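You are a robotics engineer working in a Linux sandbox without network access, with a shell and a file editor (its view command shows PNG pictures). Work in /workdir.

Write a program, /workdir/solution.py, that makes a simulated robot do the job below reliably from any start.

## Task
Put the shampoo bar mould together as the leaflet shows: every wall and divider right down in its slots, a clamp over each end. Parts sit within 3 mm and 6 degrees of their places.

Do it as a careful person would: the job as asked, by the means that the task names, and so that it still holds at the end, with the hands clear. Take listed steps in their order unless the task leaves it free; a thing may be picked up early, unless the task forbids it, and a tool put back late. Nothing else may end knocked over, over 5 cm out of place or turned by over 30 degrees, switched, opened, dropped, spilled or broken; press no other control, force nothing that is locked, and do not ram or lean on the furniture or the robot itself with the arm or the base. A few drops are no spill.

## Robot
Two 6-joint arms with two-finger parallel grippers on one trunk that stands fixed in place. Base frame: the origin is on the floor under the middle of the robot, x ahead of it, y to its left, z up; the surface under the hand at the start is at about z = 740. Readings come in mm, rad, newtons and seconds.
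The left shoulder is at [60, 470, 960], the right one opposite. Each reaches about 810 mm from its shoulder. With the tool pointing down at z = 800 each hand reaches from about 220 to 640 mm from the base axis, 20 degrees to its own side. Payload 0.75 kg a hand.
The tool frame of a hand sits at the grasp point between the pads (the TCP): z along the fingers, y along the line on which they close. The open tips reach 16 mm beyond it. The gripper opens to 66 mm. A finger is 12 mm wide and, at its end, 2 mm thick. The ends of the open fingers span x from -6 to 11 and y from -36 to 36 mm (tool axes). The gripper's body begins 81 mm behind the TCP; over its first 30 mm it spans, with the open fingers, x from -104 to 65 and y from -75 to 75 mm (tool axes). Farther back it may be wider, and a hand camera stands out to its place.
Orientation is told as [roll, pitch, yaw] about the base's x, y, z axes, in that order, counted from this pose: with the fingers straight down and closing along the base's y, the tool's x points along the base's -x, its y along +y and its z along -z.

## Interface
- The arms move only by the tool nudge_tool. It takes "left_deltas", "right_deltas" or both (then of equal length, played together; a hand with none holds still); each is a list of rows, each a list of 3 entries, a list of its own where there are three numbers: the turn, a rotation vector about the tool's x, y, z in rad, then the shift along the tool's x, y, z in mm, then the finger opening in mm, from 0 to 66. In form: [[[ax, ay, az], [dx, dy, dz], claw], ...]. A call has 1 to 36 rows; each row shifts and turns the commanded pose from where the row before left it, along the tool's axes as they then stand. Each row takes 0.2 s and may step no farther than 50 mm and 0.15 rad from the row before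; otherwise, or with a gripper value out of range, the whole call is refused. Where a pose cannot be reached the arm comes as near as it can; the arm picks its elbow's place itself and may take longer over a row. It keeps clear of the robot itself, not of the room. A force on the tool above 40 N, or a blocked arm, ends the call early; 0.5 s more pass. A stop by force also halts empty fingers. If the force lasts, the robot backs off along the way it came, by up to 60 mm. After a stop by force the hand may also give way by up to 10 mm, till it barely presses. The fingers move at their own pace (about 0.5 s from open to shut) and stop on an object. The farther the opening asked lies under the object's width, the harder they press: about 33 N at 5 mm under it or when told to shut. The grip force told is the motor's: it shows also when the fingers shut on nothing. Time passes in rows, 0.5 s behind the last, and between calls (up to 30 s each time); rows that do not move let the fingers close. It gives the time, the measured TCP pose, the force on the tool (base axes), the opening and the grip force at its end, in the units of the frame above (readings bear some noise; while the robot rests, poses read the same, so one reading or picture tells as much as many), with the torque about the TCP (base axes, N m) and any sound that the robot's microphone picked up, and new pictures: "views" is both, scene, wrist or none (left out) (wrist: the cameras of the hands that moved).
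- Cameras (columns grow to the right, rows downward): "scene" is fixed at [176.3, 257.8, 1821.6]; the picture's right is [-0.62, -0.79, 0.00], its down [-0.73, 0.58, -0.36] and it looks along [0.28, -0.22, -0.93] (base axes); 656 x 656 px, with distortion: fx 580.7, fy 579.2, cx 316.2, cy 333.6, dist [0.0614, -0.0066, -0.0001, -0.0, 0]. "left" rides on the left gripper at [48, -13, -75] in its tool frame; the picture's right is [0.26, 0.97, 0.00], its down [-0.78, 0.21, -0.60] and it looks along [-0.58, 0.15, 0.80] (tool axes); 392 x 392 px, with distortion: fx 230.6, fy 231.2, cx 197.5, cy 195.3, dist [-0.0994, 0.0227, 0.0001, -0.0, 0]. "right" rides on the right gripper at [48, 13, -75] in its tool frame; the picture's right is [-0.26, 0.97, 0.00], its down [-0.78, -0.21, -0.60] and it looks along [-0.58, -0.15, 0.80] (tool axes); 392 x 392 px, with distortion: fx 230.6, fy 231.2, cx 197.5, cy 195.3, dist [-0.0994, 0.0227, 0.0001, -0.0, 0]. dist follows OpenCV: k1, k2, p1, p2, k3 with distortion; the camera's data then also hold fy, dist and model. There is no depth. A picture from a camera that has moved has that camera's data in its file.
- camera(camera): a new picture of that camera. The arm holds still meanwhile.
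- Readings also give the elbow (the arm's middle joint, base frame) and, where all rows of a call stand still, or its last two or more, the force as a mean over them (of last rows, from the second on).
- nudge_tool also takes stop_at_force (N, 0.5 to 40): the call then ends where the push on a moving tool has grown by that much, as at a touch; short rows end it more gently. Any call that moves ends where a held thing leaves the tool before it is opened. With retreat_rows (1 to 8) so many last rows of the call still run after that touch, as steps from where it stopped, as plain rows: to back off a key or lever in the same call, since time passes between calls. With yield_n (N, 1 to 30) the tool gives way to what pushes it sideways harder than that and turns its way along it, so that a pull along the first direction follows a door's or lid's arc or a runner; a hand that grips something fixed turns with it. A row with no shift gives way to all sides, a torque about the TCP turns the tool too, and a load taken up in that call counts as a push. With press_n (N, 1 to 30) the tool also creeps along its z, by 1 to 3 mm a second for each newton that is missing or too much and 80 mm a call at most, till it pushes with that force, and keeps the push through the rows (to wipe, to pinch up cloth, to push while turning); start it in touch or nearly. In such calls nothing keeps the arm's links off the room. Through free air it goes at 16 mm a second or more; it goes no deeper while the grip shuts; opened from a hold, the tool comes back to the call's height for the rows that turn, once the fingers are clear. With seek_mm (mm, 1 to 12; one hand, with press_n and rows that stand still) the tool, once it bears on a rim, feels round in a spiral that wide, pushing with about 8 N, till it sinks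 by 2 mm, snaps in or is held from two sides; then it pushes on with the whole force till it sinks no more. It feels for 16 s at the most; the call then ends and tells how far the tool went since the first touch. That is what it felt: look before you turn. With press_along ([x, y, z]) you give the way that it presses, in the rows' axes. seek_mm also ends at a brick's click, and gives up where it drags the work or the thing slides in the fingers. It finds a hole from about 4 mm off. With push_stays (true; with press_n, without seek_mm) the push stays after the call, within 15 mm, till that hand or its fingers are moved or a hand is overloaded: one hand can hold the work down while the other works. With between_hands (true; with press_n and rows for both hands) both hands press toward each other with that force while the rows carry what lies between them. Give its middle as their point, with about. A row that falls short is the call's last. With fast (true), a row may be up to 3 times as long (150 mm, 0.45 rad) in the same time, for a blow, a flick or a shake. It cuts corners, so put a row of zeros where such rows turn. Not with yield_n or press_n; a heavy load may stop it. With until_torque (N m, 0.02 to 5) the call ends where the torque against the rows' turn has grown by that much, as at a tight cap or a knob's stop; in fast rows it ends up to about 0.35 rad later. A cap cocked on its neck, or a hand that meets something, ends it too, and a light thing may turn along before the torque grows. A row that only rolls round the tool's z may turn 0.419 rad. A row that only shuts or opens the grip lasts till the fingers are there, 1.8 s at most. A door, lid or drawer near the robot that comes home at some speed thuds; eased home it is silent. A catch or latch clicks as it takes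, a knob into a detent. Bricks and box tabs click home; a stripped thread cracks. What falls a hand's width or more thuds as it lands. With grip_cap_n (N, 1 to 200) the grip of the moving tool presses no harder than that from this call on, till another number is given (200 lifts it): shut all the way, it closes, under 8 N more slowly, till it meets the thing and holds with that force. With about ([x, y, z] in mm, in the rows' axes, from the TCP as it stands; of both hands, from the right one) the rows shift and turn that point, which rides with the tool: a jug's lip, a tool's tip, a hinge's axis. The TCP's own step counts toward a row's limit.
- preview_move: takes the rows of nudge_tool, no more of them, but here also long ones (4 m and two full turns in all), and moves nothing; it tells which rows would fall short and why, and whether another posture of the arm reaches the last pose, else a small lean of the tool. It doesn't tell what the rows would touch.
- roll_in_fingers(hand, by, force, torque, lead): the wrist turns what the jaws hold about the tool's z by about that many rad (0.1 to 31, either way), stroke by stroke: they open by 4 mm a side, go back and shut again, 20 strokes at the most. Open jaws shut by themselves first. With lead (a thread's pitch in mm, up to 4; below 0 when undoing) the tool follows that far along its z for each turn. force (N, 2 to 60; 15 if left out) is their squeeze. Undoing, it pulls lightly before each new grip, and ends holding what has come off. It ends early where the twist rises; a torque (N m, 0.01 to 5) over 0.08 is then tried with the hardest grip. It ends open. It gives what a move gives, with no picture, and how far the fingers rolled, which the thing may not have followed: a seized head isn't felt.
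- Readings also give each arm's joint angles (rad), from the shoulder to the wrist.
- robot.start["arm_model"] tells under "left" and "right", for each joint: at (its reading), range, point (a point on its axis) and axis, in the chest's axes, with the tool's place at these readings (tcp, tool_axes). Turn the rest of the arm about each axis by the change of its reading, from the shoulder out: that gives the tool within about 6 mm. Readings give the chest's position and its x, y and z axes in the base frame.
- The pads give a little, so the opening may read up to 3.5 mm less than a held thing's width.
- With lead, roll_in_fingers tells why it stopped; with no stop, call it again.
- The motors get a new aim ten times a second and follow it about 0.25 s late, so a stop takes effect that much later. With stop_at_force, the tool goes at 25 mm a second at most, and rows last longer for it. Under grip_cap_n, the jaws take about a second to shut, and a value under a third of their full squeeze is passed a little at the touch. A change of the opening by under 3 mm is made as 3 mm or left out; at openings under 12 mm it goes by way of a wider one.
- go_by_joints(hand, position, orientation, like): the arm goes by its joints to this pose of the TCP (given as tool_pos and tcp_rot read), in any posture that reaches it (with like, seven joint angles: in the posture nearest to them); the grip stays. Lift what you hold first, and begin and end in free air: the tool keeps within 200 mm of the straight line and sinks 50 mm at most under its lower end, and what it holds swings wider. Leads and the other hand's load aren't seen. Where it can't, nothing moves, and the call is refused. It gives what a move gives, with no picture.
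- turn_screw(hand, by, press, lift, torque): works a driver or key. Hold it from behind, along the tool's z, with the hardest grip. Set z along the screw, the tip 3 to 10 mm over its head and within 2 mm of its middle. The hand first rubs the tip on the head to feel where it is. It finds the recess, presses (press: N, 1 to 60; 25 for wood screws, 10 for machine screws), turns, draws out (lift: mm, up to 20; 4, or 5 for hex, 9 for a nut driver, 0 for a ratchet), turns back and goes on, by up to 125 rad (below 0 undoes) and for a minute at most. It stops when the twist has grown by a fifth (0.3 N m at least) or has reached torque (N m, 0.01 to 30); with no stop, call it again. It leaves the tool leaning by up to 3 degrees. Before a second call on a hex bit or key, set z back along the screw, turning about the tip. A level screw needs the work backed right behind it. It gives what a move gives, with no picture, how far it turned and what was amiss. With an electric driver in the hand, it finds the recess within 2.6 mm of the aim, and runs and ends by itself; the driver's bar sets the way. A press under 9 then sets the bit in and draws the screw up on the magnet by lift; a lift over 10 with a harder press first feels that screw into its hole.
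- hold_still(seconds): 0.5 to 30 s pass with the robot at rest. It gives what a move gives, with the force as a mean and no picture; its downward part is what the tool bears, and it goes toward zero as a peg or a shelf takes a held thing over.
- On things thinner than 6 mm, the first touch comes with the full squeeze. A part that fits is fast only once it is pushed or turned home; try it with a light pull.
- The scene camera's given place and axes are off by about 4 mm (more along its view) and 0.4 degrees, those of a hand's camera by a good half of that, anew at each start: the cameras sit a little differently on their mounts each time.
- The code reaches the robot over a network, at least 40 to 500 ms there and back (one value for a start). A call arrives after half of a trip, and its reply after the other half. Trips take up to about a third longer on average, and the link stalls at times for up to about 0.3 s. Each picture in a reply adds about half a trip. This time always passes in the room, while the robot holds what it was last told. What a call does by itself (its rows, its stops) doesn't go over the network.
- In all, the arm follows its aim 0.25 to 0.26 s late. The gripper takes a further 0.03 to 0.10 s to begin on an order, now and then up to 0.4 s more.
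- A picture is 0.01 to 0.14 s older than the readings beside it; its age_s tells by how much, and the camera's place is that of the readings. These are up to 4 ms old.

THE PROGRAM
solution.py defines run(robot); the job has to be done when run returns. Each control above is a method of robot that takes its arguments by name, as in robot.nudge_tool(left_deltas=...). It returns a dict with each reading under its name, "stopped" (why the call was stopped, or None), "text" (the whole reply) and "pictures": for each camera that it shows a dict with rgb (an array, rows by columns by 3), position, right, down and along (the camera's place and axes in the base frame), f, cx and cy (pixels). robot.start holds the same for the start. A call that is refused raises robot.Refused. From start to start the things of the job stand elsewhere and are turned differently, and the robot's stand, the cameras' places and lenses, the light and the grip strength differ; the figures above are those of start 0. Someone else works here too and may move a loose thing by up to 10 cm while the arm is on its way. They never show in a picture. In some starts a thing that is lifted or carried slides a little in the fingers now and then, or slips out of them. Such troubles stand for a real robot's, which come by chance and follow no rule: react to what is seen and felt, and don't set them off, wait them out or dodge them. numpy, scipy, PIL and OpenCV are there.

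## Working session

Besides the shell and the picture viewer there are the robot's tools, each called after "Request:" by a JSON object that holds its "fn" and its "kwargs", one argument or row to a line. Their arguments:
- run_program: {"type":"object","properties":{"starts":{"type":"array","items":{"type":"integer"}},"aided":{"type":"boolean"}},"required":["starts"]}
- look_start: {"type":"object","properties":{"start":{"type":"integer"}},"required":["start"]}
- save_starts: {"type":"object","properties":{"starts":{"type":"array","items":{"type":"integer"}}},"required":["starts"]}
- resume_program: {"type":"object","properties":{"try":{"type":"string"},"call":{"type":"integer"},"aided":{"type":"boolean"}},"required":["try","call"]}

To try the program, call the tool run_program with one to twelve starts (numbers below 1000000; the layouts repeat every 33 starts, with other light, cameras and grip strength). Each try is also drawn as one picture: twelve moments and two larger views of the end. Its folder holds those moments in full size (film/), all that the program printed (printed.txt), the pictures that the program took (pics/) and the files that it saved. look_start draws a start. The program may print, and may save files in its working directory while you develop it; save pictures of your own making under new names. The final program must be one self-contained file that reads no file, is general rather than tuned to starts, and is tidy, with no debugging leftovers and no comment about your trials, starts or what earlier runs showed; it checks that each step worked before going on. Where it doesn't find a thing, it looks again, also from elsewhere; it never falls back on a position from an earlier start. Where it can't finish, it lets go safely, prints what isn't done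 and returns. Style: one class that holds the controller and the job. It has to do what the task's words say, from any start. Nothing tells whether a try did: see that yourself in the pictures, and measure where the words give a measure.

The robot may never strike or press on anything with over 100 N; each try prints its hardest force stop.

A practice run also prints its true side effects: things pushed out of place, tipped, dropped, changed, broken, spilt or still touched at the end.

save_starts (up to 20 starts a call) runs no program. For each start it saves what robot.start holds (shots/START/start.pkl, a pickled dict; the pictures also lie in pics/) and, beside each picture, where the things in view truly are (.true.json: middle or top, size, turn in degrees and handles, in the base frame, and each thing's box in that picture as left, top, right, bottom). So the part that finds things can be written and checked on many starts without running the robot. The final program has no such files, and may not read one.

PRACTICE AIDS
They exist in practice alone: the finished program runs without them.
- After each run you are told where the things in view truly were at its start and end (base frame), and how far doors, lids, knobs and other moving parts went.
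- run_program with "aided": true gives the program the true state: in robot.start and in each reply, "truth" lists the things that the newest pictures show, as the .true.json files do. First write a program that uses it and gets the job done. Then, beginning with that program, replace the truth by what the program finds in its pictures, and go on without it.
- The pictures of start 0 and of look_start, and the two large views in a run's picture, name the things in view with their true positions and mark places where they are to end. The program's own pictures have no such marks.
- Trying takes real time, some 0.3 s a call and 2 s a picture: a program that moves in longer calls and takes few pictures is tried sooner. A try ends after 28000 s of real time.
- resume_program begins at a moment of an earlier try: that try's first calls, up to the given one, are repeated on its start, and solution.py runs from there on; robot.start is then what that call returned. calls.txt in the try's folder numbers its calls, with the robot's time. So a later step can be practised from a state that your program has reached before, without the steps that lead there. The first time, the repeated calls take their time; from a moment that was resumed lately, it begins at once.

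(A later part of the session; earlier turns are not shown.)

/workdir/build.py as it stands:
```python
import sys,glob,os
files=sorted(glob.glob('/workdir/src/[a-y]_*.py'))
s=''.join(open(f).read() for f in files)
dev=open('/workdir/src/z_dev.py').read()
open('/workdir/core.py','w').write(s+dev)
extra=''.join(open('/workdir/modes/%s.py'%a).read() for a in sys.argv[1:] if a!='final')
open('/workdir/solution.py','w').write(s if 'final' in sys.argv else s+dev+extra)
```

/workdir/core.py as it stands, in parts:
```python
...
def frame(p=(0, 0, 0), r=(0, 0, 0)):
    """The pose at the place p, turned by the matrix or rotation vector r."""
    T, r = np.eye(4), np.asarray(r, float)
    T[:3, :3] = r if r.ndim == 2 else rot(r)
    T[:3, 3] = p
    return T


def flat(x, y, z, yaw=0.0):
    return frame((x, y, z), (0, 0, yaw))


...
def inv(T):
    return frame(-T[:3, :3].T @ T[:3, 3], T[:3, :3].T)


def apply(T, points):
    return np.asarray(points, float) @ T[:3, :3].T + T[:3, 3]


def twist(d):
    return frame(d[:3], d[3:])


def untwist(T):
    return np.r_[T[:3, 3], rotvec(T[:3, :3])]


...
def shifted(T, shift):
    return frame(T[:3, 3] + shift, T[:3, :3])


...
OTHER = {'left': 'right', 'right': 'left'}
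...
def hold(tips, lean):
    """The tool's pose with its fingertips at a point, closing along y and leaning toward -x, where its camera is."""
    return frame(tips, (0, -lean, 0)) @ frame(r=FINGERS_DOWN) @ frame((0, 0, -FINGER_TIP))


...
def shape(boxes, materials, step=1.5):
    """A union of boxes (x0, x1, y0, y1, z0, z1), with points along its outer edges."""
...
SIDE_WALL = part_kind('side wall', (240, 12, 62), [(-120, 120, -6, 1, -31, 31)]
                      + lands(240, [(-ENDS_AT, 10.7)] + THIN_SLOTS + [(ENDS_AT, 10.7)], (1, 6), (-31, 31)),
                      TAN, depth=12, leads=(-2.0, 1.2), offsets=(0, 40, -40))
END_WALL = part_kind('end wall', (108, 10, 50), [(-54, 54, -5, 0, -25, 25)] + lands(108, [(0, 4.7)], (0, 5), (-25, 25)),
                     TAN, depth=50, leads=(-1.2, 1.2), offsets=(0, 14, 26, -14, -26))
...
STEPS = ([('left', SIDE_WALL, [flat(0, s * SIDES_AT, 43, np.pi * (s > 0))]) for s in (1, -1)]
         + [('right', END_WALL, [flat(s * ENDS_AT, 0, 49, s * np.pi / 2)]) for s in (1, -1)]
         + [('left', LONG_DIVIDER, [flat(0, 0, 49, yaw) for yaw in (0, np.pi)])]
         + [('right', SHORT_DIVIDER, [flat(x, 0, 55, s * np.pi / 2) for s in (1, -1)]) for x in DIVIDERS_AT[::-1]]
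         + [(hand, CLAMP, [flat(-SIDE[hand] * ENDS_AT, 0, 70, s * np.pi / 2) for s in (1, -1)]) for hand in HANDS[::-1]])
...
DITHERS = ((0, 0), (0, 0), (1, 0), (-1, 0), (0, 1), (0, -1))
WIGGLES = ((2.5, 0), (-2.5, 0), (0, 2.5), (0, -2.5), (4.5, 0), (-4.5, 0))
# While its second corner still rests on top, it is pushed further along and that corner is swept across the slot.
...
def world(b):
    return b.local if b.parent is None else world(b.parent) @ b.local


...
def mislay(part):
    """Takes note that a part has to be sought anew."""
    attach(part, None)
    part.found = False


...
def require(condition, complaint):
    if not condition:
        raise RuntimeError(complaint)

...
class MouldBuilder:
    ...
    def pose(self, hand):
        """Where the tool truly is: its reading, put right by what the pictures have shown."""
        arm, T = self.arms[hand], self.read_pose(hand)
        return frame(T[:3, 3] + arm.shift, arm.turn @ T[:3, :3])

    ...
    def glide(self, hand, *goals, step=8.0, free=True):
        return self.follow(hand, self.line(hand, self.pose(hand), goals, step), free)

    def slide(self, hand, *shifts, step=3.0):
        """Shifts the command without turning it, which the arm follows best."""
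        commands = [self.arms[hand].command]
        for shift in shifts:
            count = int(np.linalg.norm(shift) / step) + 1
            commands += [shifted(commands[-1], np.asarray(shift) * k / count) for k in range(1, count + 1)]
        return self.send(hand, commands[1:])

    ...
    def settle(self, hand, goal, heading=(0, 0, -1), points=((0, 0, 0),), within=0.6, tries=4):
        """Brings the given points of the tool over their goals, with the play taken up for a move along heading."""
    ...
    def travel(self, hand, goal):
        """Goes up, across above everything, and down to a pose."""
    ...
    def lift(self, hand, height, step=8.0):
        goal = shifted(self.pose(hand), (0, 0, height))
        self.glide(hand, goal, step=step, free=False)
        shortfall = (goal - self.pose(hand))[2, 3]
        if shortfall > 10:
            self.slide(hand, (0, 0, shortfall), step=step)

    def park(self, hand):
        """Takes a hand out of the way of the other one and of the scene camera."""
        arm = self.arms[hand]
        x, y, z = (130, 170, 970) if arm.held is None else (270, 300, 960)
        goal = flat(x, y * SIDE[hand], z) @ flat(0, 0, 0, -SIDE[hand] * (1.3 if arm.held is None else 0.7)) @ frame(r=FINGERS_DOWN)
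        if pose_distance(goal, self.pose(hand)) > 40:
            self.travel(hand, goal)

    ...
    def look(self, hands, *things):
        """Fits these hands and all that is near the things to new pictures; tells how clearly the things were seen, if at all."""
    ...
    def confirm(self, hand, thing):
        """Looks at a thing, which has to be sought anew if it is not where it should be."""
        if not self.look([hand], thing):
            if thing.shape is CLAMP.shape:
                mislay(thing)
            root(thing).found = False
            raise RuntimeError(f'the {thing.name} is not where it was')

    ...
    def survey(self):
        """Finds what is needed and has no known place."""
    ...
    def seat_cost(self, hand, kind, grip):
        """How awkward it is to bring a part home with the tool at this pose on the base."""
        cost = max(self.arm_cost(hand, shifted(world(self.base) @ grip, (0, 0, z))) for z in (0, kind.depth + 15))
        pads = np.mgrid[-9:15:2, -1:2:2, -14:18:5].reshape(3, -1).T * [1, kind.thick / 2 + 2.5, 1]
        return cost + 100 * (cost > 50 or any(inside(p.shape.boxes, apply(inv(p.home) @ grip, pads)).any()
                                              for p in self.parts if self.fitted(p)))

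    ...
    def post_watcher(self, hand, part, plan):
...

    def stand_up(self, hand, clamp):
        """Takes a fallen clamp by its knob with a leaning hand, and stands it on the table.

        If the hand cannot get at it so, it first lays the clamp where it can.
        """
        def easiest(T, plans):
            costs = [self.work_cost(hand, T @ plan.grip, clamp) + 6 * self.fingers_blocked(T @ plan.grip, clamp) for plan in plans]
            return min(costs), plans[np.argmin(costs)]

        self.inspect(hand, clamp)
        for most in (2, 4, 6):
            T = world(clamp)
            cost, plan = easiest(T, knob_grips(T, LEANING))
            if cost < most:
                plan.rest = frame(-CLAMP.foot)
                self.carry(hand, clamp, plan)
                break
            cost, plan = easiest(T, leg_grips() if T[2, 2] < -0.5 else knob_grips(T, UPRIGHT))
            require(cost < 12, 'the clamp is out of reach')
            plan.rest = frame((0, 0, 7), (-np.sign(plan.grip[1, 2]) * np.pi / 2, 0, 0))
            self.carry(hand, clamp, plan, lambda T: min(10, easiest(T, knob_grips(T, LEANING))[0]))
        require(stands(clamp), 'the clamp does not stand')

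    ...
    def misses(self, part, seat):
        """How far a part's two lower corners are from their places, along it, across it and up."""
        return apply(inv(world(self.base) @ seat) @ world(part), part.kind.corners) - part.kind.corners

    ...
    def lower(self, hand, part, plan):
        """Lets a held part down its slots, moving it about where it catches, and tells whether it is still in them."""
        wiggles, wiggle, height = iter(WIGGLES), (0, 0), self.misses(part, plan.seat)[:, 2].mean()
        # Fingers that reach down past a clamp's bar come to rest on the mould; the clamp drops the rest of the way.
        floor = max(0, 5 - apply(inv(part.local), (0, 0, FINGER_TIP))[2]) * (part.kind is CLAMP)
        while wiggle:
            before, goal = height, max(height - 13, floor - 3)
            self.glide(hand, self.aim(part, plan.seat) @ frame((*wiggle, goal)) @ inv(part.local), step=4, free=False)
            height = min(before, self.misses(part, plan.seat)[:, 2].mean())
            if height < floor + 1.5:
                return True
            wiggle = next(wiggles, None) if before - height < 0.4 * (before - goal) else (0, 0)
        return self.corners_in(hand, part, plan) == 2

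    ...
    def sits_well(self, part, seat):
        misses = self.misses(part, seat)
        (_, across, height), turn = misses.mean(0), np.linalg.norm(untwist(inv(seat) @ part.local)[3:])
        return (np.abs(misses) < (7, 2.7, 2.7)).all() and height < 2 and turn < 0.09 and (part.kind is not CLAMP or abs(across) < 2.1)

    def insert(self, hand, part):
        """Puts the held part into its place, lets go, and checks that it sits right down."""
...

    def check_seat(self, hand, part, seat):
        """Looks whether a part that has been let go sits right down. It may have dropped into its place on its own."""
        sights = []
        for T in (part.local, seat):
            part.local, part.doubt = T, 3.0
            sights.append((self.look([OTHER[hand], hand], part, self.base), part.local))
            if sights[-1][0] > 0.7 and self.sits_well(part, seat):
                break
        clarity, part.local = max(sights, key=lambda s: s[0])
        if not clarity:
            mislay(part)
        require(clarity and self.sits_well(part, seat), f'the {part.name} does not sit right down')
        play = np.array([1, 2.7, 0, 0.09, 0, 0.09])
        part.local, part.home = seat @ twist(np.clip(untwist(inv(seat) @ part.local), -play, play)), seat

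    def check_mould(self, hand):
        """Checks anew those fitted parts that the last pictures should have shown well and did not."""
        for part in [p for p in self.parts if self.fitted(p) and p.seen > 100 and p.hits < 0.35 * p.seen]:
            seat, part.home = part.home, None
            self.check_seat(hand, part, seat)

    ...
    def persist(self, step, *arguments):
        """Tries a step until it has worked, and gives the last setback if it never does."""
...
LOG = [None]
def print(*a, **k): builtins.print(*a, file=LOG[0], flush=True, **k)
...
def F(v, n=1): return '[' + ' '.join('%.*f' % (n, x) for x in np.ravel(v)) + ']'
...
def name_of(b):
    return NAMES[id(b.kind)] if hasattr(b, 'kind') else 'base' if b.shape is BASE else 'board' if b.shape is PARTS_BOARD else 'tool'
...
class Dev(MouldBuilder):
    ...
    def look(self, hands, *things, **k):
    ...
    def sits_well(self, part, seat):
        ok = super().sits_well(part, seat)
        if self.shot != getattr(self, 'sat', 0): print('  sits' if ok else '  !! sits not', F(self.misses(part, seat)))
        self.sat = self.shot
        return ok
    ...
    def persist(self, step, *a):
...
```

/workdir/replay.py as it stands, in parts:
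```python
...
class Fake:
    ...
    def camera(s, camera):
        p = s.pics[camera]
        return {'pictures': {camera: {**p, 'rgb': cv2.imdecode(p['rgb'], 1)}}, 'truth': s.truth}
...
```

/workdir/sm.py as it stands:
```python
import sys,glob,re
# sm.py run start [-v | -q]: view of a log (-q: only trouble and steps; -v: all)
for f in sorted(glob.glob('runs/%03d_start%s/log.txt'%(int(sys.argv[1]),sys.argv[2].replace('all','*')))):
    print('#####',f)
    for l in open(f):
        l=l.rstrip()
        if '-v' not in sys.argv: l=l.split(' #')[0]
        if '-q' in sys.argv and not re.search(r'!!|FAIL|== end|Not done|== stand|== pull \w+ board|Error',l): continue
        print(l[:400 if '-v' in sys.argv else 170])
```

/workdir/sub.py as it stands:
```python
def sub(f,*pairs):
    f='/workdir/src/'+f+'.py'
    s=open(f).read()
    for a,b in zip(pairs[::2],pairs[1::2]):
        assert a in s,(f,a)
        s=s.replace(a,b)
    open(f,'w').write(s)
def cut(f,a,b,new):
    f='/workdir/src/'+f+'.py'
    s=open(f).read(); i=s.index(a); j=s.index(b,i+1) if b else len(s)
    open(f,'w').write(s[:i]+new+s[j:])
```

```bash
cd /workdir && cat > p22.py <<'EOF'
from sub import *
sub('c_parts', "(4.5, 0), (-4.5, 0))", "(4.5, 0), (-4.5, 0), (0, 0))")
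sub('g_job', """            wiggle = next(wiggles, None) if before - height < 0.4 * (before - goal) else (0, 0)
""", """            if before - height > 0.4 * (before - goal):
                wiggle = (0, 0)
            else:
                wiggle = next(wiggles, None) if height > floor + 0.15 * part.kind.depth else None
""")
cut('g_job', "    def check_seat(self", "    def check_mould(", '''    def look_at_seat(self, hand, part, seat):
        """Looks where a part that has been let go has come to rest. It may have dropped into its place on its own."""
        sights = []
        for T in (part.local, seat):
            part.local, part.doubt = T, 3.0
            sights.append((self.look([OTHER[hand], hand], part, self.base), part.local))
            if sights[-1][0] > 0.7 and self.sits_well(part, seat):
                break
        clarity, part.local = max(sights, key=lambda s: s[0])
        if not clarity:
            mislay(part)
        require(clarity, f'the {part.name} is not seen in its place')

    def press(self, hand, part, seat):
        """Presses down a part that has stuck in its slots, with a fingertip on either side of its middle."""
        top = part.shape.points[np.abs(part.shape.points[:, 0]) > 25, 2].max()
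        touches = [flat(0, 0, 0, s * np.pi / 2) @ hold((3, 0, top), lean) for lean in (0, 0.15, 0.3, 0.45) for s in (1, -1)]
        costs = [self.seat_cost(hand, part.kind, seat @ touch) + abs(touch[2, 0]) for touch in touches]
        require(min(costs) < 5, f'the {part.name} is stuck out of reach')
        touch, height = touches[np.argmin(costs)], self.misses(part, seat)[:, 2].max()
        self.arms[hand].claw = 66.0
        self.post_watcher(OTHER[hand], part, NS(seat=seat, grip=touch))
        self.travel(hand, shifted(world(self.base) @ seat @ touch, (0, 0, height + 35)))
        self.look_at_seat(hand, part, seat)
        goal = world(self.base) @ frame((*part.local[:2, 3], seat[2, 3]), seat[:3, :3]) @ touch
        self.settle(hand, shifted(goal, (0, 0, height + 5)), within=1.2, tries=2)
        self.glide(hand, shifted(goal, (0, 0, max(-10, height - 25))), step=3, free=False)
        self.lift(hand, 40)

    def check_seat(self, hand, part, seat):
        """Makes sure that a part sits right down. One that is stuck is pressed home, as pulling it out may lift a wall."""
        self.look_at_seat(hand, part, seat)
        for _ in range(2):
            _, across, height = np.abs(self.misses(part, seat)).max(0)
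            if not self.sits_well(part, seat) and across < 4 and 2 < height < part.kind.depth - 2.5:
                self.press(hand, part, seat)
                self.look_at_seat(hand, part, seat)
        require(self.sits_well(part, seat), f'the {part.name} does not sit right down')
        play = np.array([1, 2.7, 0, 0.09, 0, 0.09])
        part.local, part.home = seat @ twist(np.clip(untwist(inv(seat) @ part.local), -play, play)), seat

''')
sub('z_dev', "    def stand_up(self", """    def press(self, hand, part, seat):
        print('  !! press', hand, name_of(part), F(self.misses(part, seat)))
        super().press(hand, part, seat)
    def stand_up(self""")
EOF
python p22.py && cat > modes/stuck.py <<'EOF'

def run(robot):
    LOG[0] = open('log.txt', 'w')
    robot.nudge_tool(right_deltas=[[[0, 0, 0], [0, 0, -15], 30.0]] * 2 + [[[0, 0, 0], [0, 0, 0], 66.0]] * 3)
    m = Dev(robot)
    sides = [p for p in m.parts if p.kind is SIDE_WALL]
    end = [p for p in m.parts if p.kind is END_WALL][1]
    for p, step in zip(sides + [end], STEPS):
        p.parent, p.local, p.home, p.seat = m.base, step[2][0], step[2][0], step[2][0]
    end.home = None
    m.survey()
    plan = m.plan('right', end, [end.seat])
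    m.post_watcher('left', end, plan)
    m.arms['right'].claw = 66.0
    m.travel('right', shifted(world(end) @ plan.grip, (0, 0, 70)))
    m.confirm('right', m.base)
    m.persist(m.check_seat, 'right', end, end.seat)
    print('== end t', m.reading['time_s'], 'fitted', sum(map(m.fitted, m.parts)))
EOF
python build.py stuck; python - <<'EOF'
import sys; sys.path.insert(0,'/workdir')
from core import *
print(apply(hold((3,0,0),0.3),[(3,0,16),(-2,0,16),(8,0,16)]))
EOF
```

```text
[[ 0.1  0.  -0.9]
 [ 4.9  0.   0.6]
 [-4.6  0.  -2.4]]
```

Request:
{"fn": "resume_program", "kwargs": {
  "try": "036_start209",
  "call": 166,
  "aided": true
}}

```text
start 209: the program ran to its end; ended at 565 s after 337 calls; force stops 0; side effects: none; picture: runs/039_start209/film.png
truly, at the start (base frame, mm): mould base middle [486.0, -11.0, 752.0], turned 159.0 degrees; mould side middle [517.0, 305.0, 780.0], turned -90.0 degrees; mould end middle [651.0, -282.0, 774.0], turned -92.0 degrees; mould clamp middle [427.0, -380.0, 773.0], turned -168.0 degrees; mould side middle [582.0, 305.0, 780.0], turned -90.0 degrees; mould end middle [646.0, -426.0, 774.0], turned -92.0 degrees; mould clamp middle [388.0, 376.0, 767.0], turned 32.0 degrees; long divider middle [652.0, 305.0, 774.0], turned -90.0 degrees; short divider middle [516.0, -278.0, 780.0], turned -92.0 degrees; short divider middle [511.0, -422.0, 780.0], turned -92.0 degrees; short divider middle [581.0, -280.0, 780.0], turned -92.0 degrees; short divider middle [576.0, -424.0, 780.0], turned -92.0 degrees; parts board middle [549.0, -351.0, 759.0], turned -92.0 degrees
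truly, at the end (base frame, mm): mould base middle [347.0, 2.0, 752.0], turned 134.0 degrees; mould side middle [389.0, 43.0, 783.0], turned 134.0 degrees; mould end middle [650.0, -283.0, 774.0], turned -92.0 degrees; mould clamp middle [425.0, -379.0, 773.0], turned -167.0 degrees; mould side middle [306.0, -38.0, 783.0], turned -46.0 degrees; mould end middle [420.0, -73.0, 795.0], turned 45.0 degrees; mould clamp middle [387.0, 376.0, 767.0], turned 33.0 degrees; long divider middle [650.0, 305.0, 774.0], turned -90.0 degrees; short divider middle [515.0, -277.0, 780.0], turned -92.0 degrees; short divider middle [504.0, -421.0, 780.0], turned -92.0 degrees; short divider middle [579.0, -280.0, 780.0], turned -92.0 degrees; short divider middle [569.0, -424.0, 780.0], turned -92.0 degrees; parts board middle [546.0, -351.0, 759.0], turned -92.0 degrees; leaflet middle [809.0, -47.0, 873.0], turned -88.0 degrees; parts board middle [550.0, 305.0, 759.0], turned -90.0 degrees
```

```bash
cd /workdir && python sm.py 39 209
```

```text
##### runs/039_start209/log.txt
    C1 scene base [0.68 0.51] abs [11.0 6.1] yaw -46 true 134
    C2 left base [0.64 0.49] abs [-5.5 -5.1] yaw -47 true 134
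    C3 left base [0.65 0.46] abs [45.7 -61.4] yaw -47 true 134
    C4 left base [0.75 0.51] abs [-9.3 -5.9] yaw -47 true 134
    C5 scene board [0.86 0.58] abs [9.0 1.0] yaw -91 true -90
    C6 scene board [0.77 0.51] abs [2.2 -653.6] yaw -93 true -90
    L7 board 0.81 abs [5.7 1.0] yaw -90 true -90
    L8 board 0.83 abs [5.8 1.0] yaw -90 true -90
    K9 at [398 379] [0.81 0.33] abs [5.2 -1.1 3.7] dyaw 0 tilt 4 up [0.06 -0.02 1.00] 2s
    L10 board 0.82 abs [3.6 2.3] yaw -94 true -92
    L11 board 0.82 abs [3.6 2.3] yaw -94 true -92
    K12 at [469 -357] [0.87 0.61] abs [2.6 3.1 0.4] dyaw -2 tilt 9 up [0.12 0.02 0.99] 4s
    L13 base 0.85 abs [-2.9 -2.0] yaw -46 true 134
    L14 base 0.93 abs [-2.8 -2.0] yaw -46 true 134
    L15 end 0.90 rel [-2.2 -0.9 -4.6]
  !! sits not [-2.3 -0.4 3.0 -2.3 0.4 -0.1]
    L16 end 0.90 rel [-1.2 -0.7 -2.6]
  !! sits not [-1.9 -0.2 4.9 -2.0 0.3 2.0]
  !! press right end [-1.9 -0.2 4.9 -2.0 0.3 2.0]
    L17 base 0.87 abs [-2.7 -1.3] yaw -46 true 134
    L18 end 0.85 rel [-1.3 -0.4 0.0]
  !! sits not [-3.6 -0.4 8.9 -3.7 0.1 3.3]
    L19 end 0.87 rel [-0.8 -0.1 -0.4]
  !! sits not [-3.1 0.0 8.4 -3.3 0.2 2.9]
    L20 end 0.86 rel [-0.9 0.1 -0.7]
  !! sits not [-3.7 0.3 8.8 -3.9 0.5 1.9]
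    L21 end 0.87 rel [-0.4 0.2 -0.9]
  !! sits not [-3.2 0.4 8.5 -3.4 0.5 1.9]
  !! press right end [-3.2 0.4 8.5 -3.4 0.5 1.9]
    L22 end 0.88 rel [-0.6 0.0 -0.7]
  !! sits not [-3.7 0.2 9.2 -3.9 0.4 1.7]
    L23 end 0.88 rel [-0.3 0.0 -0.6]
  !! sits not [-3.4 0.3 9.2 -3.6 0.4 1.6]
    L24 end 0.87 rel [-0.4 -0.0 -0.5]
  !! sits not [-3.7 0.2 9.7 -4.0 0.5 1.5]
    L25 end 0.86 rel [0.1 -0.0 -0.6]
  !! sits not [-3.1 0.2 9.3 -3.3 0.5 1.7]
  !! SETBACK the end wall does not sit right down t 366.1 L 25 l w 66.0 z 974 r w 66.0 z 860
    L26 end 0.86 rel [-0.5 -0.0 -0.5]
  !! sits not [-3.7 0.2 9.7 -4.0 0.5 1.5]
    L27 end 0.86 rel [1.4 -0.3 -6.0]
  sits [0.0 0.0 0.0 0.0 -0.0 0.0]
  !! press right end [-3.7 0.2 9.7 -4.0 0.5 1.5]
    L28 end 0.86 rel [-0.5 -0.0 -0.5]
  !! sits not [-3.7 0.2 9.7 -4.0 0.5 1.5]
    L29 end 0.86 rel [1.4 -0.3 -6.0]
  sits [0.0 0.0 0.0 0.0 -0.0 0.0]
    L30 end 0.86 rel [-0.5 -0.0 -0.5]
  !! sits not [-3.7 0.2 9.7 -4.0 0.5 1.5]
    L31 end 0.86 rel [1.4 -0.3 -6.0]
  sits [0.0 0.0 0.0 0.0 -0.0 0.0]
  !! press right end [-3.7 0.2 9.7 -4.0 0.5 1.5]
    L32 end 0.86 rel [-0.5 -0.0 -0.5]
  !! sits not [-3.7 0.2 9.7 -4.0 0.5 1.5]
    L33 end 0.86 rel [1.4 -0.3 -6.0]
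  sits [0.0 0.0 0.0 0.0 -0.0 0.0]
    L34 end 0.86 rel [-0.5 -0.0 -0.5]
  !! sits not [-3.7 0.2 9.7 -4.0 0.5 1.5]
    L35 end 0.86 rel [1.4 -0.3 -6.0]
  sits [0.0 0.0 0.0 0.0 -0.0 0.0]
  !! SETBACK the end wall does not sit right down t 390.4 L 35 l w 66.0 z 975 r w 66.0 z 857
    L36 end 0.86 rel [-0.5 -0.0 -0.5]
  !! sits not [-3.7 0.2 9.7 -4.0 0.5 1.5]
    L37 end 0.86 rel [1.4 -0.3 -6.0]
  sits [0.0 0.0 0.0 0.0 -0.0 0.0]
  !! press right end [-3.7 0.2 9.7 -4.0 0.5 1.5]
    L38 end 0.86 rel [-0.5 -0.0 -0.5]
  !! sits not [-3.7 0.2 9.7 -4.0 0.5 1.5]
    L39 end 0.86 rel [1.4 -0.3 -6.0]
  sits [0.0 0.0 0.0 0.0 -0.0 0.0]
    L40 end 0.86 rel [-0.5 -0.0 -0.5]
  !! sits not [-3.7 0.2 9.7 -4.0 0.5 1.5]
    L41 end 0.86 rel [1.4 -0.3 -6.0]
  sits [0.0 0.0 0.0 0.0 -0.0 0.0]
  !! press right end [-3.7 0.2 9.7 -4.0 0.5 1.5]
    L42 end 0.86 rel [-0.5 -0.0 -0.5]
  !! sits not [-3.7 0.2 9.7 -4.0 0.5 1.5]
    L43 end 0.86 rel [1.4 -0.3 -6.0]
  sits [0.0 0.0 0.0 0.0 -0.0 0.0]
    L44 end 0.86 rel [-0.5 -0.0 -0.5]
  !! sits not [-3.7 0.2 9.7 -4.0 0.5 1.5]
    L45 end 0.86 rel [1.4 -0.3 -6.0]
  sits [0.0 0.0 0.0 0.0 -0.0 0.0]
  !! SETBACK the end wall does not sit right down t 413.8 L 45 l w 66.0 z 977 r w 66.0 z 859
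    L46 end 0.86 rel [-0.5 -0.0 -0.5]
  !! sits not [-3.7 0.2 9.7 -4.0 0.5 1.5]
    L47 end 0.86 rel [1.4 -0.3 -6.0]
  sits [0.0 0.0 0.0 0.0 -0.0 0.0]
  !! press right end [-3.7 0.2 9.7 -4.0 0.5 1.5]
    L48 end 0.86 rel [-0.5 -0.0 -0.5]
  !! sits not [-3.7 0.2 9.7 -4.0 0.5 1.5]
    L49 end 0.86 rel [1.4 -0.3 -6.0]
  sits [0.0 0.0 0.0 0.0 -0.0 0.0]
    L50 end 0.86 rel [-0.5 -0.0 -0.5]
  !! sits not [-3.7 0.2 9.7 -4.0 0.5 1.5]
    L51 end 0.86 rel [1.4 -0.3 -6.0]
  sits [0.0 0.0 0.0 0.0 -0.0 0.0]
  !! press right end [-3.7 0.2 9.7 -4.0 0.5 1.5]
    L52 end 0.86 rel [-0.5 -0.0 -0.5]
  !! sits not [-3.7 0.2 9.7 -4.0 0.5 1.5]
    L53 end 0.86 rel [1.4 -0.3 -6.0]
  sits [0.0 0.0 0.0 0.0 -0.0 0.0]
    L54 end 0.86 rel [-0.5 -0.0 -0.5]
  !! sits not [-3.7 0.2 9.7 -4.0 0.5 1.5]
    L55 end 0.86 rel [1.4 -0.3 -6.0]
  sits [0.0 0.0 0.0 0.0 -0.0 0.0]
  !! SETBACK the end wall does not sit right down t 438.6 L 55 l w 66.0 z 978 r w 66.0 z 859
    L56 end 0.86 rel [-0.5 -0.0 -0.5]
  !! sits not [-3.7 0.2 9.7 -4.0 0.5 1.5]
    L57 end 0.86 rel [1.4 -0.3 -6.0]
  sits [0.0 0.0 0.0 0.0 -0.0 0.0]
  !! press right end [-3.7 0.2 9.7 -4.0 0.5 1.5]
    L58 end 0.86 rel [-0.5 -0.0 -0.5]
  !! sits not [-3.7 0.2 9.7 -4.0 0.5 1.5]
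    L59 end 0.86 rel [1.4 -0.3 -6.0]
  sits [0.0 0.0 0.0 0.0 -0.0 0.0]
    L60 end 0.86 rel [-0.5 -0.0 -0.5]
  !! sits not [-3.7 0.2 9.7 -4.0 0.5 1.5]
    L61 end 0.86 rel [1.4 -0.3 -6.0]
  sits [0.0 0.0 0.0 0.0 -0.0 0.0]
  !! press right end [-3.7 0.2 9.7 -4.0 0.5 1.5]
    L62 end 0.86 rel [-0.5 -0.0 -0.5]
  !! sits not [-3.7 0.2 9.7 -4.0 0.5 1.5]
    L63 end 0.86 rel [1.4 -0.3 -6.0]
  sits [0.0 0.0 0.0 0.0 -0.0 0.0]
    L64 end 0.86 rel [-0.5 -0.0 -0.5]
  !! sits not [-3.7 0.2 9.7 -4.0 0.5 1.5]
    L65 end 0.86 rel [1.4 -0.3 -6.0]
  sits [0.0 0.0 0.0 0.0 -0.0 0.0]
  !! SETBACK the end wall does not sit right down t 464.2 L 65 l w 66.0 z 979 r w 66.0 z 858
    L66 end 0.86 rel [-0.5 -0.0 -0.5]
  !! sits not [-3.7 0.2 9.7 -4.0 0.5 1.5]
    L67 end 0.86 rel [1.4 -0.3 -6.0]
  sits [0.0 0.0 0.0 0.0 -0.0 0.0]
  !! press right end [-3.7 0.2 9.7 -4.0 0.5 1.5]
    L68 end 0.86 rel [-0.5 -0.0 -0.5]
  !! sits not [-3.7 0.2 9.7 -4.0 0.5 1.5]
    L69 end 0.86 rel [1.4 -0.3 -6.0]
  sits [0.0 0.0 0.0 0.0 -0.0 0.0]
    L70 end 0.86 rel [-0.5 -0.0 -0.5]
  !! sits not [-3.7 0.2 9.7 -4.0 0.5 1.5]
    L71 end 0.86 rel [1.4 -0.3 -6.0]
  sits [0.0 0.0 0.0 0.0 -0.0 0.0]
  !! press right end [-3.7 0.2 9.7 -4.0 0.5 1.5]
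    L72 end 0.86 rel [-0.5 -0.0 -0.5]
  !! sits not [-3.7 0.2 9.7 -4.0 0.5 1.5]
    L73 end 0.86 rel [1.4 -0.3 -6.0]
  sits [0.0 0.0 0.0 0.0 -0.0 0.0]
    L74 end 0.86 rel [-0.5 -0.0 -0.5]
  !! sits not [-3.7 0.2 9.7 -4.0 0.5 1.5]
    L75 end 0.86 rel [1.4 -0.3 -6.0]
  sits [0.0 0.0 0.0 0.0 -0.0 0.0]
  !! SETBACK the end wall does not sit right down t 488.0 L 75 l w 66.0 z 979 r w 66.0 z 857
    L76 end 0.86 rel [-0.5 -0.0 -0.5]
  !! sits not [-3.7 0.2 9.7 -4.0 0.5 1.5]
    L77 end 0.86 rel [1.4 -0.3 -6.0]
  sits [0.0 0.0 0.0 0.0 -0.0 0.0]
  !! press right end [-3.7 0.2 9.7 -4.0 0.5 1.5]
    L78 end 0.86 rel [-0.5 -0.0 -0.5]
  !! sits not [-3.7 0.2 9.7 -4.0 0.5 1.5]
    L79 end 0.86 rel [1.4 -0.3 -6.0]
  sits [0.0 0.0 0.0 0.0 -0.0 0.0]
    L80 end 0.86 rel [-0.5 -0.0 -0.5]
  !! sits not [-3.7 0.2 9.7 -4.0 0.5 1.5]
    L81 end 0.86 rel [1.4 -0.3 -6.0]
  sits [0.0 0.0 0.0 0.0 -0.0 0.0]
  !! press right end [-3.7 0.2 9.7 -4.0 0.5 1.5]
    L82 end 0.86 rel [-0.5 -0.0 -0.5]
  !! sits not [-3.7 0.2 9.7 -4.0 0.5 1.5]
    L83 end 0.86 rel [1.4 -0.3 -6.0]
  sits [0.0 0.0 0.0 0.0 -0.0 0.0]
    L84 end 0.86 rel [-0.5 -0.0 -0.5]
  !! sits not [-3.7 0.2 9.7 -4.0 0.5 1.5]
    L85 end 0.86 rel [1.4 -0.3 -6.0]
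  sits [0.0 0.0 0.0 0.0 -0.0 0.0]
  !! SETBACK the end wall does not sit right down t 512.5 L 85 l w 66.0 z 980 r w 66.0 z 858
    L86 end 0.86 rel [-0.5 -0.0 -0.5]
  !! sits not [-3.7 0.2 9.7 -4.0 0.5 1.5]
    L87 end 0.86 rel [1.4 -0.3 -6.0]
  sits [0.0 0.0 0.0 0.0 -0.0 0.0]
  !! press right end [-3.7 0.2 9.7 -4.0 0.5 1.5]
    L88 end 0.86 rel [-0.5 -0.0 -0.5]
  !! sits not [-3.7 0.2 9.7 -4.0 0.5 1.5]
    L89 end 0.86 rel [1.4 -0.3 -6.0]
  sits [0.0 0.0 0.0 0.0 -0.0 0.0]
    L90 end 0.86 rel [-0.5 -0.0 -0.5]
  !! sits not [-3.7 0.2 9.7 -4.0 0.5 1.5]
    L91 end 0.86 rel [1.4 -0.3 -6.0]
  sits [0.0 0.0 0.0 0.0 -0.0 0.0]
  !! press right end [-3.7 0.2 9.7 -4.0 0.5 1.5]
    L92 end 0.86 rel [-0.5 -0.0 -0.5]
  !! sits not [-3.7 0.2 9.7 -4.0 0.5 1.5]
    L93 end 0.86 rel [1.4 -0.3 -6.0]
  sits [0.0 0.0 0.0 0.0 -0.0 0.0]
    L94 end 0.86 rel [-0.5 -0.0 -0.5]
  !! sits not [-3.7 0.2 9.7 -4.0 0.5 1.5]
    L95 end 0.86 rel [1.4 -0.3 -6.0]
  sits [0.0 0.0 0.0 0.0 -0.0 0.0]
  !! SETBACK the end wall does not sit right down t 536.0 L 95 l w 66.0 z 980 r w 66.0 z 862
    L96 end 0.86 rel [-0.5 -0.0 -0.5]
  !! sits not [-3.7 0.2 9.7 -4.0 0.5 1.5]
    L97 end 0.86 rel [1.4 -0.3 -6.0]
  sits [0.0 0.0 0.0 0.0 -0.0 0.0]
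  !! press right end [-3.7 0.2 9.7 -4.0 0.5 1.5]
    L98 end 0.86 rel [-0.5 -0.0 -0.5]
  !! sits not [-3.7 0.2 9.7 -4.0 0.5 1.5]
    L99 end 0.86 rel [1.4 -0.3 -6.0]
  sits [0.0 0.0 0.0 0.0 -0.0 0.0]
    L100 end 0.86 rel [-0.5 -0.0 -0.5]
  !! sits not [-3.7 0.2 9.7 -4.0 0.5 1.5]
    L101 end 0.86 rel [1.4 -0.3 -6.0]
  sits [0.0 0.0 0.0 0.0 -0.0 0.0]
  !! press right end [-3.7 0.2 9.7 -4.0 0.5 1.5]
    L102 end 0.86 rel [-0.5 -0.0 -0.5]
  !! sits not [-3.7 0.2 9.7 -4.0 0.5 1.5]
    L103 end 0.86 rel [1.4 -0.3 -6.0]
  sits [0.0 0.0 0.0 0.0 -0.0 0.0]
    L104 end 0.86 rel [-0.5 -0.0 -0.5]
  !! sits not [-3.7 0.2 9.7 -4.0 0.5 1.5]
    L105 end 0.86 rel [1.4 -0.3 -6.0]
  sits [0.0 0.0 0.0 0.0 -0.0 0.0]
  !! SETBACK the end wall does not sit right down t 561.6 L 105 l w 66.0 z 980 r w 66.0 z 859
== end t 564.8 fitted 2
```

```bash
cd /workdir && python replay.py 39:209 18 19 >/dev/null 2>&1
```

```text
(no output)
```

View /workdir/v/m.png

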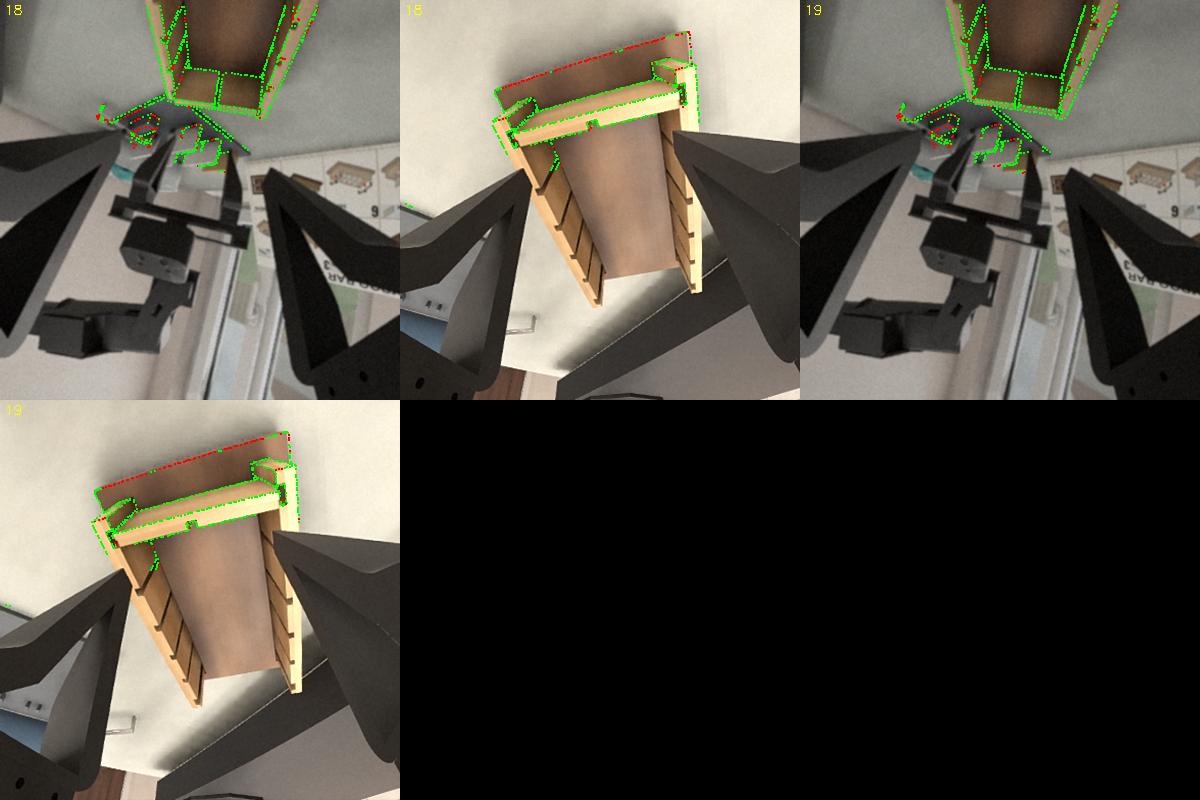

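```bash
cd /workdir && cat > modes/stuck.py <<'EOF'

def run(robot):
    LOG[0] = open('log.txt', 'w')
    robot.nudge_tool(right_deltas=[[[0, 0, 0], [0, 0, -15], 30.0]] * 2 + [[[0, 0, 0], [0, 0, 0], 66.0]] * 3)
    m = Dev(robot)
    m.base.local, m.base.found = flat(347, 2, 740, np.radians(-46)), True
    sides = [p for p in m.parts if p.kind is SIDE_WALL]
    end = [p for p in m.parts if p.kind is END_WALL][1]
    for p, step in zip(sides + [end], STEPS):
        p.parent, p.local, p.home, p.seat = m.base, step[2][0], step[2][0], step[2][0]
    end.home = None
    seat = end.seat
    end.local = seat @ frame((-3, 0, 5.5), (0, 0.065, 0))
    m.arms['right'].claw = 66.0
    m.park('right')
    plan = m.plan('right', end, [seat])
    m.post_watcher('left', end, plan)
    m.confirm('left', m.base)
    def state(tag):
        r = robot.camera(camera='left')
        print(tag, 'tips', F(apply(inv(world(m.base) @ seat) @ m.pose('right'), [(3, -34, 16), (3, 34, 16)])), 'F', F(m.reading['right_contact_force'], 0),
              [(t['name'][6:], t['centre'], t['tilt']) for t in r['truth'] if t['name'] in ('mould side', 'mould end') and t['centre'][0] < 450])
    hand, part, self = 'right', end, m
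    touches = [flat(0, 0, 0, s * np.pi / 2) @ hold((3, 0, 25), lean) for lean in (0, 0.15, 0.3, 0.45) for s in (1, -1)]
    touch = min(touches, key=lambda touch: self.seat_cost(hand, part.kind, seat @ touch) + abs(touch[2, 0]))
    self.post_watcher(OTHER[hand], part, NS(seat=seat, grip=touch))
    self.travel(hand, shifted(world(self.base) @ seat @ touch, (0, 0, 45)))
    self.confirm(hand, self.base)
    self.look_at_seat(hand, part, seat)
    goal = world(self.base) @ frame((*part.local[:2, 3], seat[2, 3]), seat[:3, :3]) @ touch
    self.settle(hand, shifted(goal, (0, 0, 14)), within=1.2, tries=2)
    state('over')
    for k in range(6):
        self.slide(hand, (0, 0, -10))
        state('down %d' % (10 * k + 10))
    self.slide(hand, (0, 0, 80))
    state('up')
EOF
python build.py stuck
```

```text
(no output)
```

Request:
{"fn": "resume_program", "kwargs": {
  "try": "036_start209",
  "call": 166,
  "aided": true
}}

```text
start 209: the program ran to its end; ended at 291 s after 34 calls; force stops 0; side effects: none; picture: runs/040_start209/film.png
truly, at the start (base frame, mm): mould base middle [486.0, -11.0, 752.0], turned 159.0 degrees; mould side middle [517.0, 305.0, 780.0], turned -90.0 degrees; mould end middle [651.0, -282.0, 774.0], turned -92.0 degrees; mould clamp middle [427.0, -380.0, 773.0], turned -168.0 degrees; mould side middle [582.0, 305.0, 780.0], turned -90.0 degrees; mould end middle [646.0, -426.0, 774.0], turned -92.0 degrees; mould clamp middle [388.0, 376.0, 767.0], turned 32.0 degrees; long divider middle [652.0, 305.0, 774.0], turned -90.0 degrees; short divider middle [516.0, -278.0, 780.0], turned -92.0 degrees; short divider middle [511.0, -422.0, 780.0], turned -92.0 degrees; short divider middle [581.0, -280.0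, 780.0], turned -92.0 degrees; short divider middle [576.0, -424.0, 780.0], turned -92.0 degrees; parts board middle [549.0, -351.0, 759.0], turned -92.0 degrees
truly, at the end (base frame, mm): mould base middle [347.0, 2.0, 752.0], turned 134.0 degrees; mould side middle [389.0, 43.0, 784.0], turned 134.0 degrees; mould end middle [650.0, -283.0, 774.0], turned -92.0 degrees; mould clamp middle [425.0, -379.0, 773.0], turned -167.0 degrees; mould side middle [305.0, -39.0, 783.0], turned -46.0 degrees; mould end middle [419.0, -74.0, 791.0], turned 45.0 degrees; mould clamp middle [387.0, 376.0, 767.0], turned 33.0 degrees; long divider middle [650.0, 305.0, 774.0], turned -90.0 degrees; short divider middle [515.0, -277.0, 780.0], turned -92.0 degrees; short divider middle [504.0, -421.0, 780.0], turned -92.0 degrees; short divider middle [579.0, -280.0, 780.0], turned -92.0 degrees; short divider middle [569.0, -424.0, 780.0], turned -92.0 degrees; parts board middle [546.0, -351.0, 759.0], turned -92.0 degrees; leaflet middle [809.0, -47.0, 873.0], turned -88.0 degrees; parts board middle [550.0, 305.0, 759.0], turned -90.0 degrees
```

```bash
cd /workdir && sed 's/ #.*//' runs/040_start209/log.txt | cut -c1-220 | head -30
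```

```text
    L1 base 0.88 abs [0.0 1.5] yaw -46 true 134
    L2 base 0.93 abs [0.1 1.4] yaw -46 true 134
    L3 base 0.94 abs [0.1 1.4] yaw -46 true 134
    L4 end 0.92 rel [-2.7 0.2 -0.5]
  !! sits not [-3.7 0.4 10.2 -4.1 0.7 1.3]
    L5 end 0.92 rel [-2.3 0.3 -0.7]
  !! sits not [-3.1 0.5 9.4 -3.4 0.7 1.6]
over tips [32.0 -0.6 38.1 -36.0 -0.6 38.0] F [-3 -3 2] [('side', [389.0, 43.0, 783.0], 5), ('side', [306.0, -38.0, 783.0], 4), ('end', [420.0, -73.0, 795.0], 5)]
down 10 tips [32.8 -0.0 30.4 -35.2 0.0 30.3] F [1 2 4] [('side', [389.0, 43.0, 783.0], 5), ('side', [306.0, -38.0, 783.0], 4), ('end', [420.0, -73.0, 795.0], 5)]
down 20 tips [32.7 -0.1 19.5 -35.3 -0.1 19.4] F [1 2 4] [('side', [389.0, 43.0, 783.0], 5), ('side', [306.0, -38.0, 783.0], 4), ('end', [420.0, -73.0, 795.0], 5)]
down 30 tips [32.6 -0.2 11.8 -35.4 -0.2 11.7] F [-1 -1 6] [('side', [389.0, 43.0, 783.0], 5), ('side', [306.0, -38.0, 783.0], 5), ('end', [419.0, -73.0, 795.0], 5)]
down 40 tips [34.4 0.2 10.7 -33.6 0.2 9.6] F [0 -0 15] [('side', [389.0, 43.0, 783.0], 4), ('side', [305.0, -38.0, 783.0], 5), ('end', [419.0, -73.0, 794.0], 4)]
down 50 tips [35.7 -0.3 8.2 -32.3 -0.3 6.7] F [-2 -2 23] [('side', [389.0, 43.0, 783.0], 4), ('side', [305.0, -38.0, 783.0], 5), ('end', [419.0, -74.0, 792.0], 3)]
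down 60 tips [37.6 0.1 7.6 -30.3 0.1 5.3] F [-1 -2 34] [('side', [389.0, 43.0, 783.0], 5), ('side', [305.0, -38.0, 783.0], 5), ('end', [419.0, -74.0, 791.0], 2)]
up tips [27.1 -0.6 38.5 -40.9 -0.5 41.1] F [-0 0 -6] [('side', [389.0, 43.0, 784.0], 5), ('side', [305.0, -39.0, 783.0], 5), ('end', [419.0, -74.0, 791.0], 2)]
```

```bash
cd /workdir/runs/040_start209/pics && ls | grep png | tr '\n' ' '; python - <<'EOF'
import cv2,glob,numpy as np
fs=sorted(glob.glob('*_left.png'))[-8:]
ims=[cv2.resize(cv2.imread(f)[20:190,120:310][::-1,::-1],None,fx=1.85,fy=1.85,interpolation=cv2.INTER_CUBIC) for f in fs]
ims=[np.clip(255*(i/255.)**0.6,0,255).astype(np.uint8) for i in ims]
cv2.imwrite('/workdir/v/m.png',np.vstack([np.hstack(ims[:4]),np.hstack(ims[4:])]))
EOF
```

```text
196_right.png 198_left.png 199_right.png 203_left.png 207_left.png 211_right.png 212_left.png 213_right.png 214_left.png 215_right.png 217_left.png 219_left.png 221_left.png 223_left.png 225_left.png 227_left.png 229_left.png 232_left.png 
```

View /workdir/v/m.png

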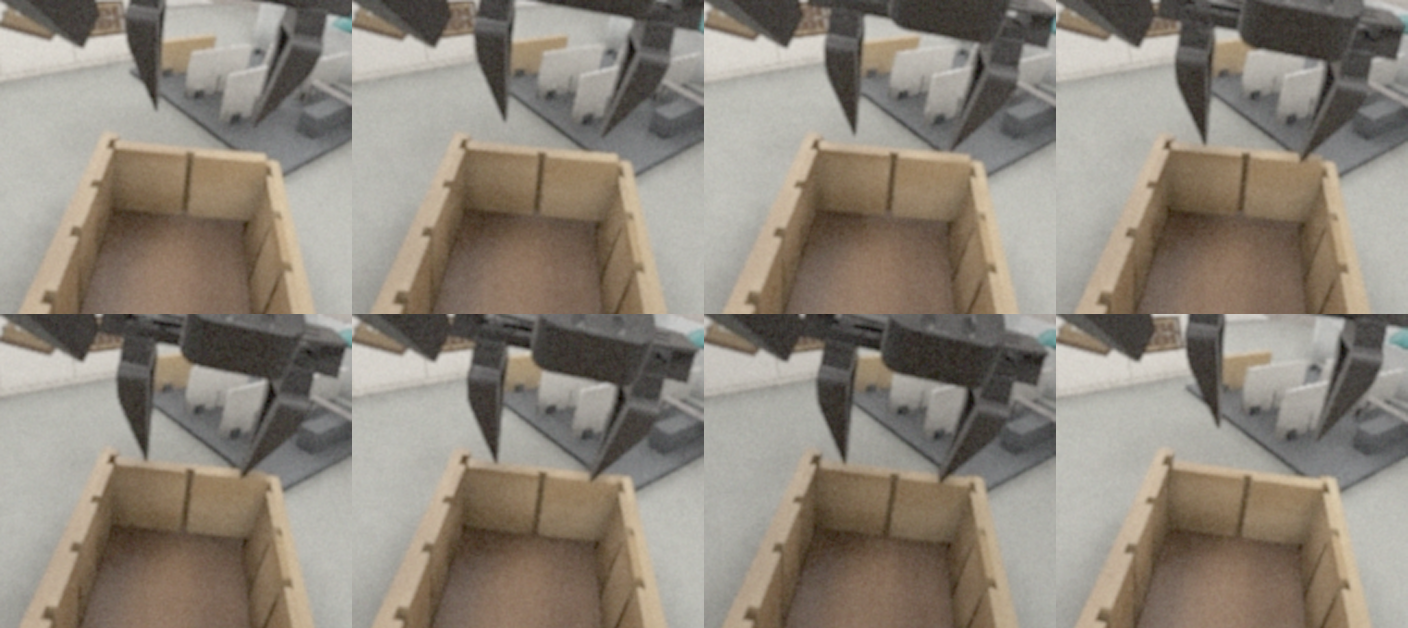

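```bash
cd /workdir && cat > p23.py <<'EOF'
from sub import *
cut('g_job', "    def press(self", "    def check_seat(", '''    def press(self, hand, part, seat):
        """Presses a part that has stuck in its slots down and toward their middle, with a fingertip on either side."""
        top = part.shape.points[np.abs(part.shape.points[:, 0]) > 25, 2].max()
        touches = [flat(0, 0, 0, s * np.pi / 2) @ hold((3, 0, top), lean) for lean in (0, 0.15, 0.3, 0.45) for s in (1, -1)]
        costs = [self.seat_cost(hand, part.kind, seat @ touch) + abs(touch[2, 0]) for touch in touches]
        require(min(costs) < 5, f'the {part.name} is stuck out of reach')
        touch, height = touches[np.argmin(costs)], self.misses(part, seat)[:, 2].max()
        self.arms[hand].claw = 66.0
        self.post_watcher(OTHER[hand], part, NS(seat=seat, grip=touch))
        self.travel(hand, world(self.base) @ shifted(seat, (0, 0, height + 35)) @ touch)
        self.look_at_seat(hand, part, seat)
        (along, across, _), place = self.misses(part, seat).mean(0), world(self.base) @ seat
        self.settle(hand, place @ frame((along, across, height + 5)) @ touch, within=1.2, tries=2)
        way = (along, across, height - 8), (-2 * along, across, height - 16), (0, across, height - 26)
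        self.glide(hand, *[place @ frame(point) @ touch for point in way], step=3, free=False)
        self.lift(hand, 40)

''')
EOF
python p23.py; cat > modes/stuck.py <<'EOF'

def run(robot):
    LOG[0] = open('log.txt', 'w')
    robot.start.update(robot.nudge_tool(right_deltas=[[[0, 0, 0], [0, 0, -15], 30.0]] * 4 + [[[0, 0, 0], [0, 0, 0], 66.0]] * 3))
    m = Dev(robot)
    print(F(m.arms['right'].camera.local[:3, 3]), F(m.arms['left'].camera.local[:3, 3]))
    m.base.local, m.base.found = flat(347, 2, 740, np.radians(-46)), True
    sides = [p for p in m.parts if p.kind is SIDE_WALL]
    end = [p for p in m.parts if p.kind is END_WALL][1]
    for p, step in zip(sides + [end], STEPS):
        p.parent, p.local, p.home, p.seat = m.base, step[2][0], step[2][0], step[2][0]
    end.home = None
    seat = end.seat
    end.local = seat @ frame((-3, 0, 5.5), (0, 0.065, 0))
    m.arms['right'].claw = 66.0
    m.park('right')
    plan = m.plan('right', end, [seat])
    m.post_watcher('left', end, plan)
    m.confirm('left', m.base)
    lift = m.lift
    def state(tag):
        r = robot.camera(camera='left')
        print(tag, 'tips', F(apply(inv(world(m.base) @ seat) @ m.pose('right'), [(3, -34, 16), (3, 34, 16)])), 'F', F(m.reading['right_contact_force'], 0),
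              [(t['name'][6:], t['centre'], t['tilt']) for t in r['truth'] if t['name'] in ('mould side', 'mould end') and t['centre'][0] < 450])
    m.lift = lambda *a, **k: (state('pressed'), lift(*a, **k), state('lifted'))
    m.travel('right', shifted(world(end) @ plan.grip, (0, 0, 70)))
    m.confirm('right', m.base)
    m.check_seat('right', end, seat)
EOF
python build.py stuck
```

```text
(no output)
```

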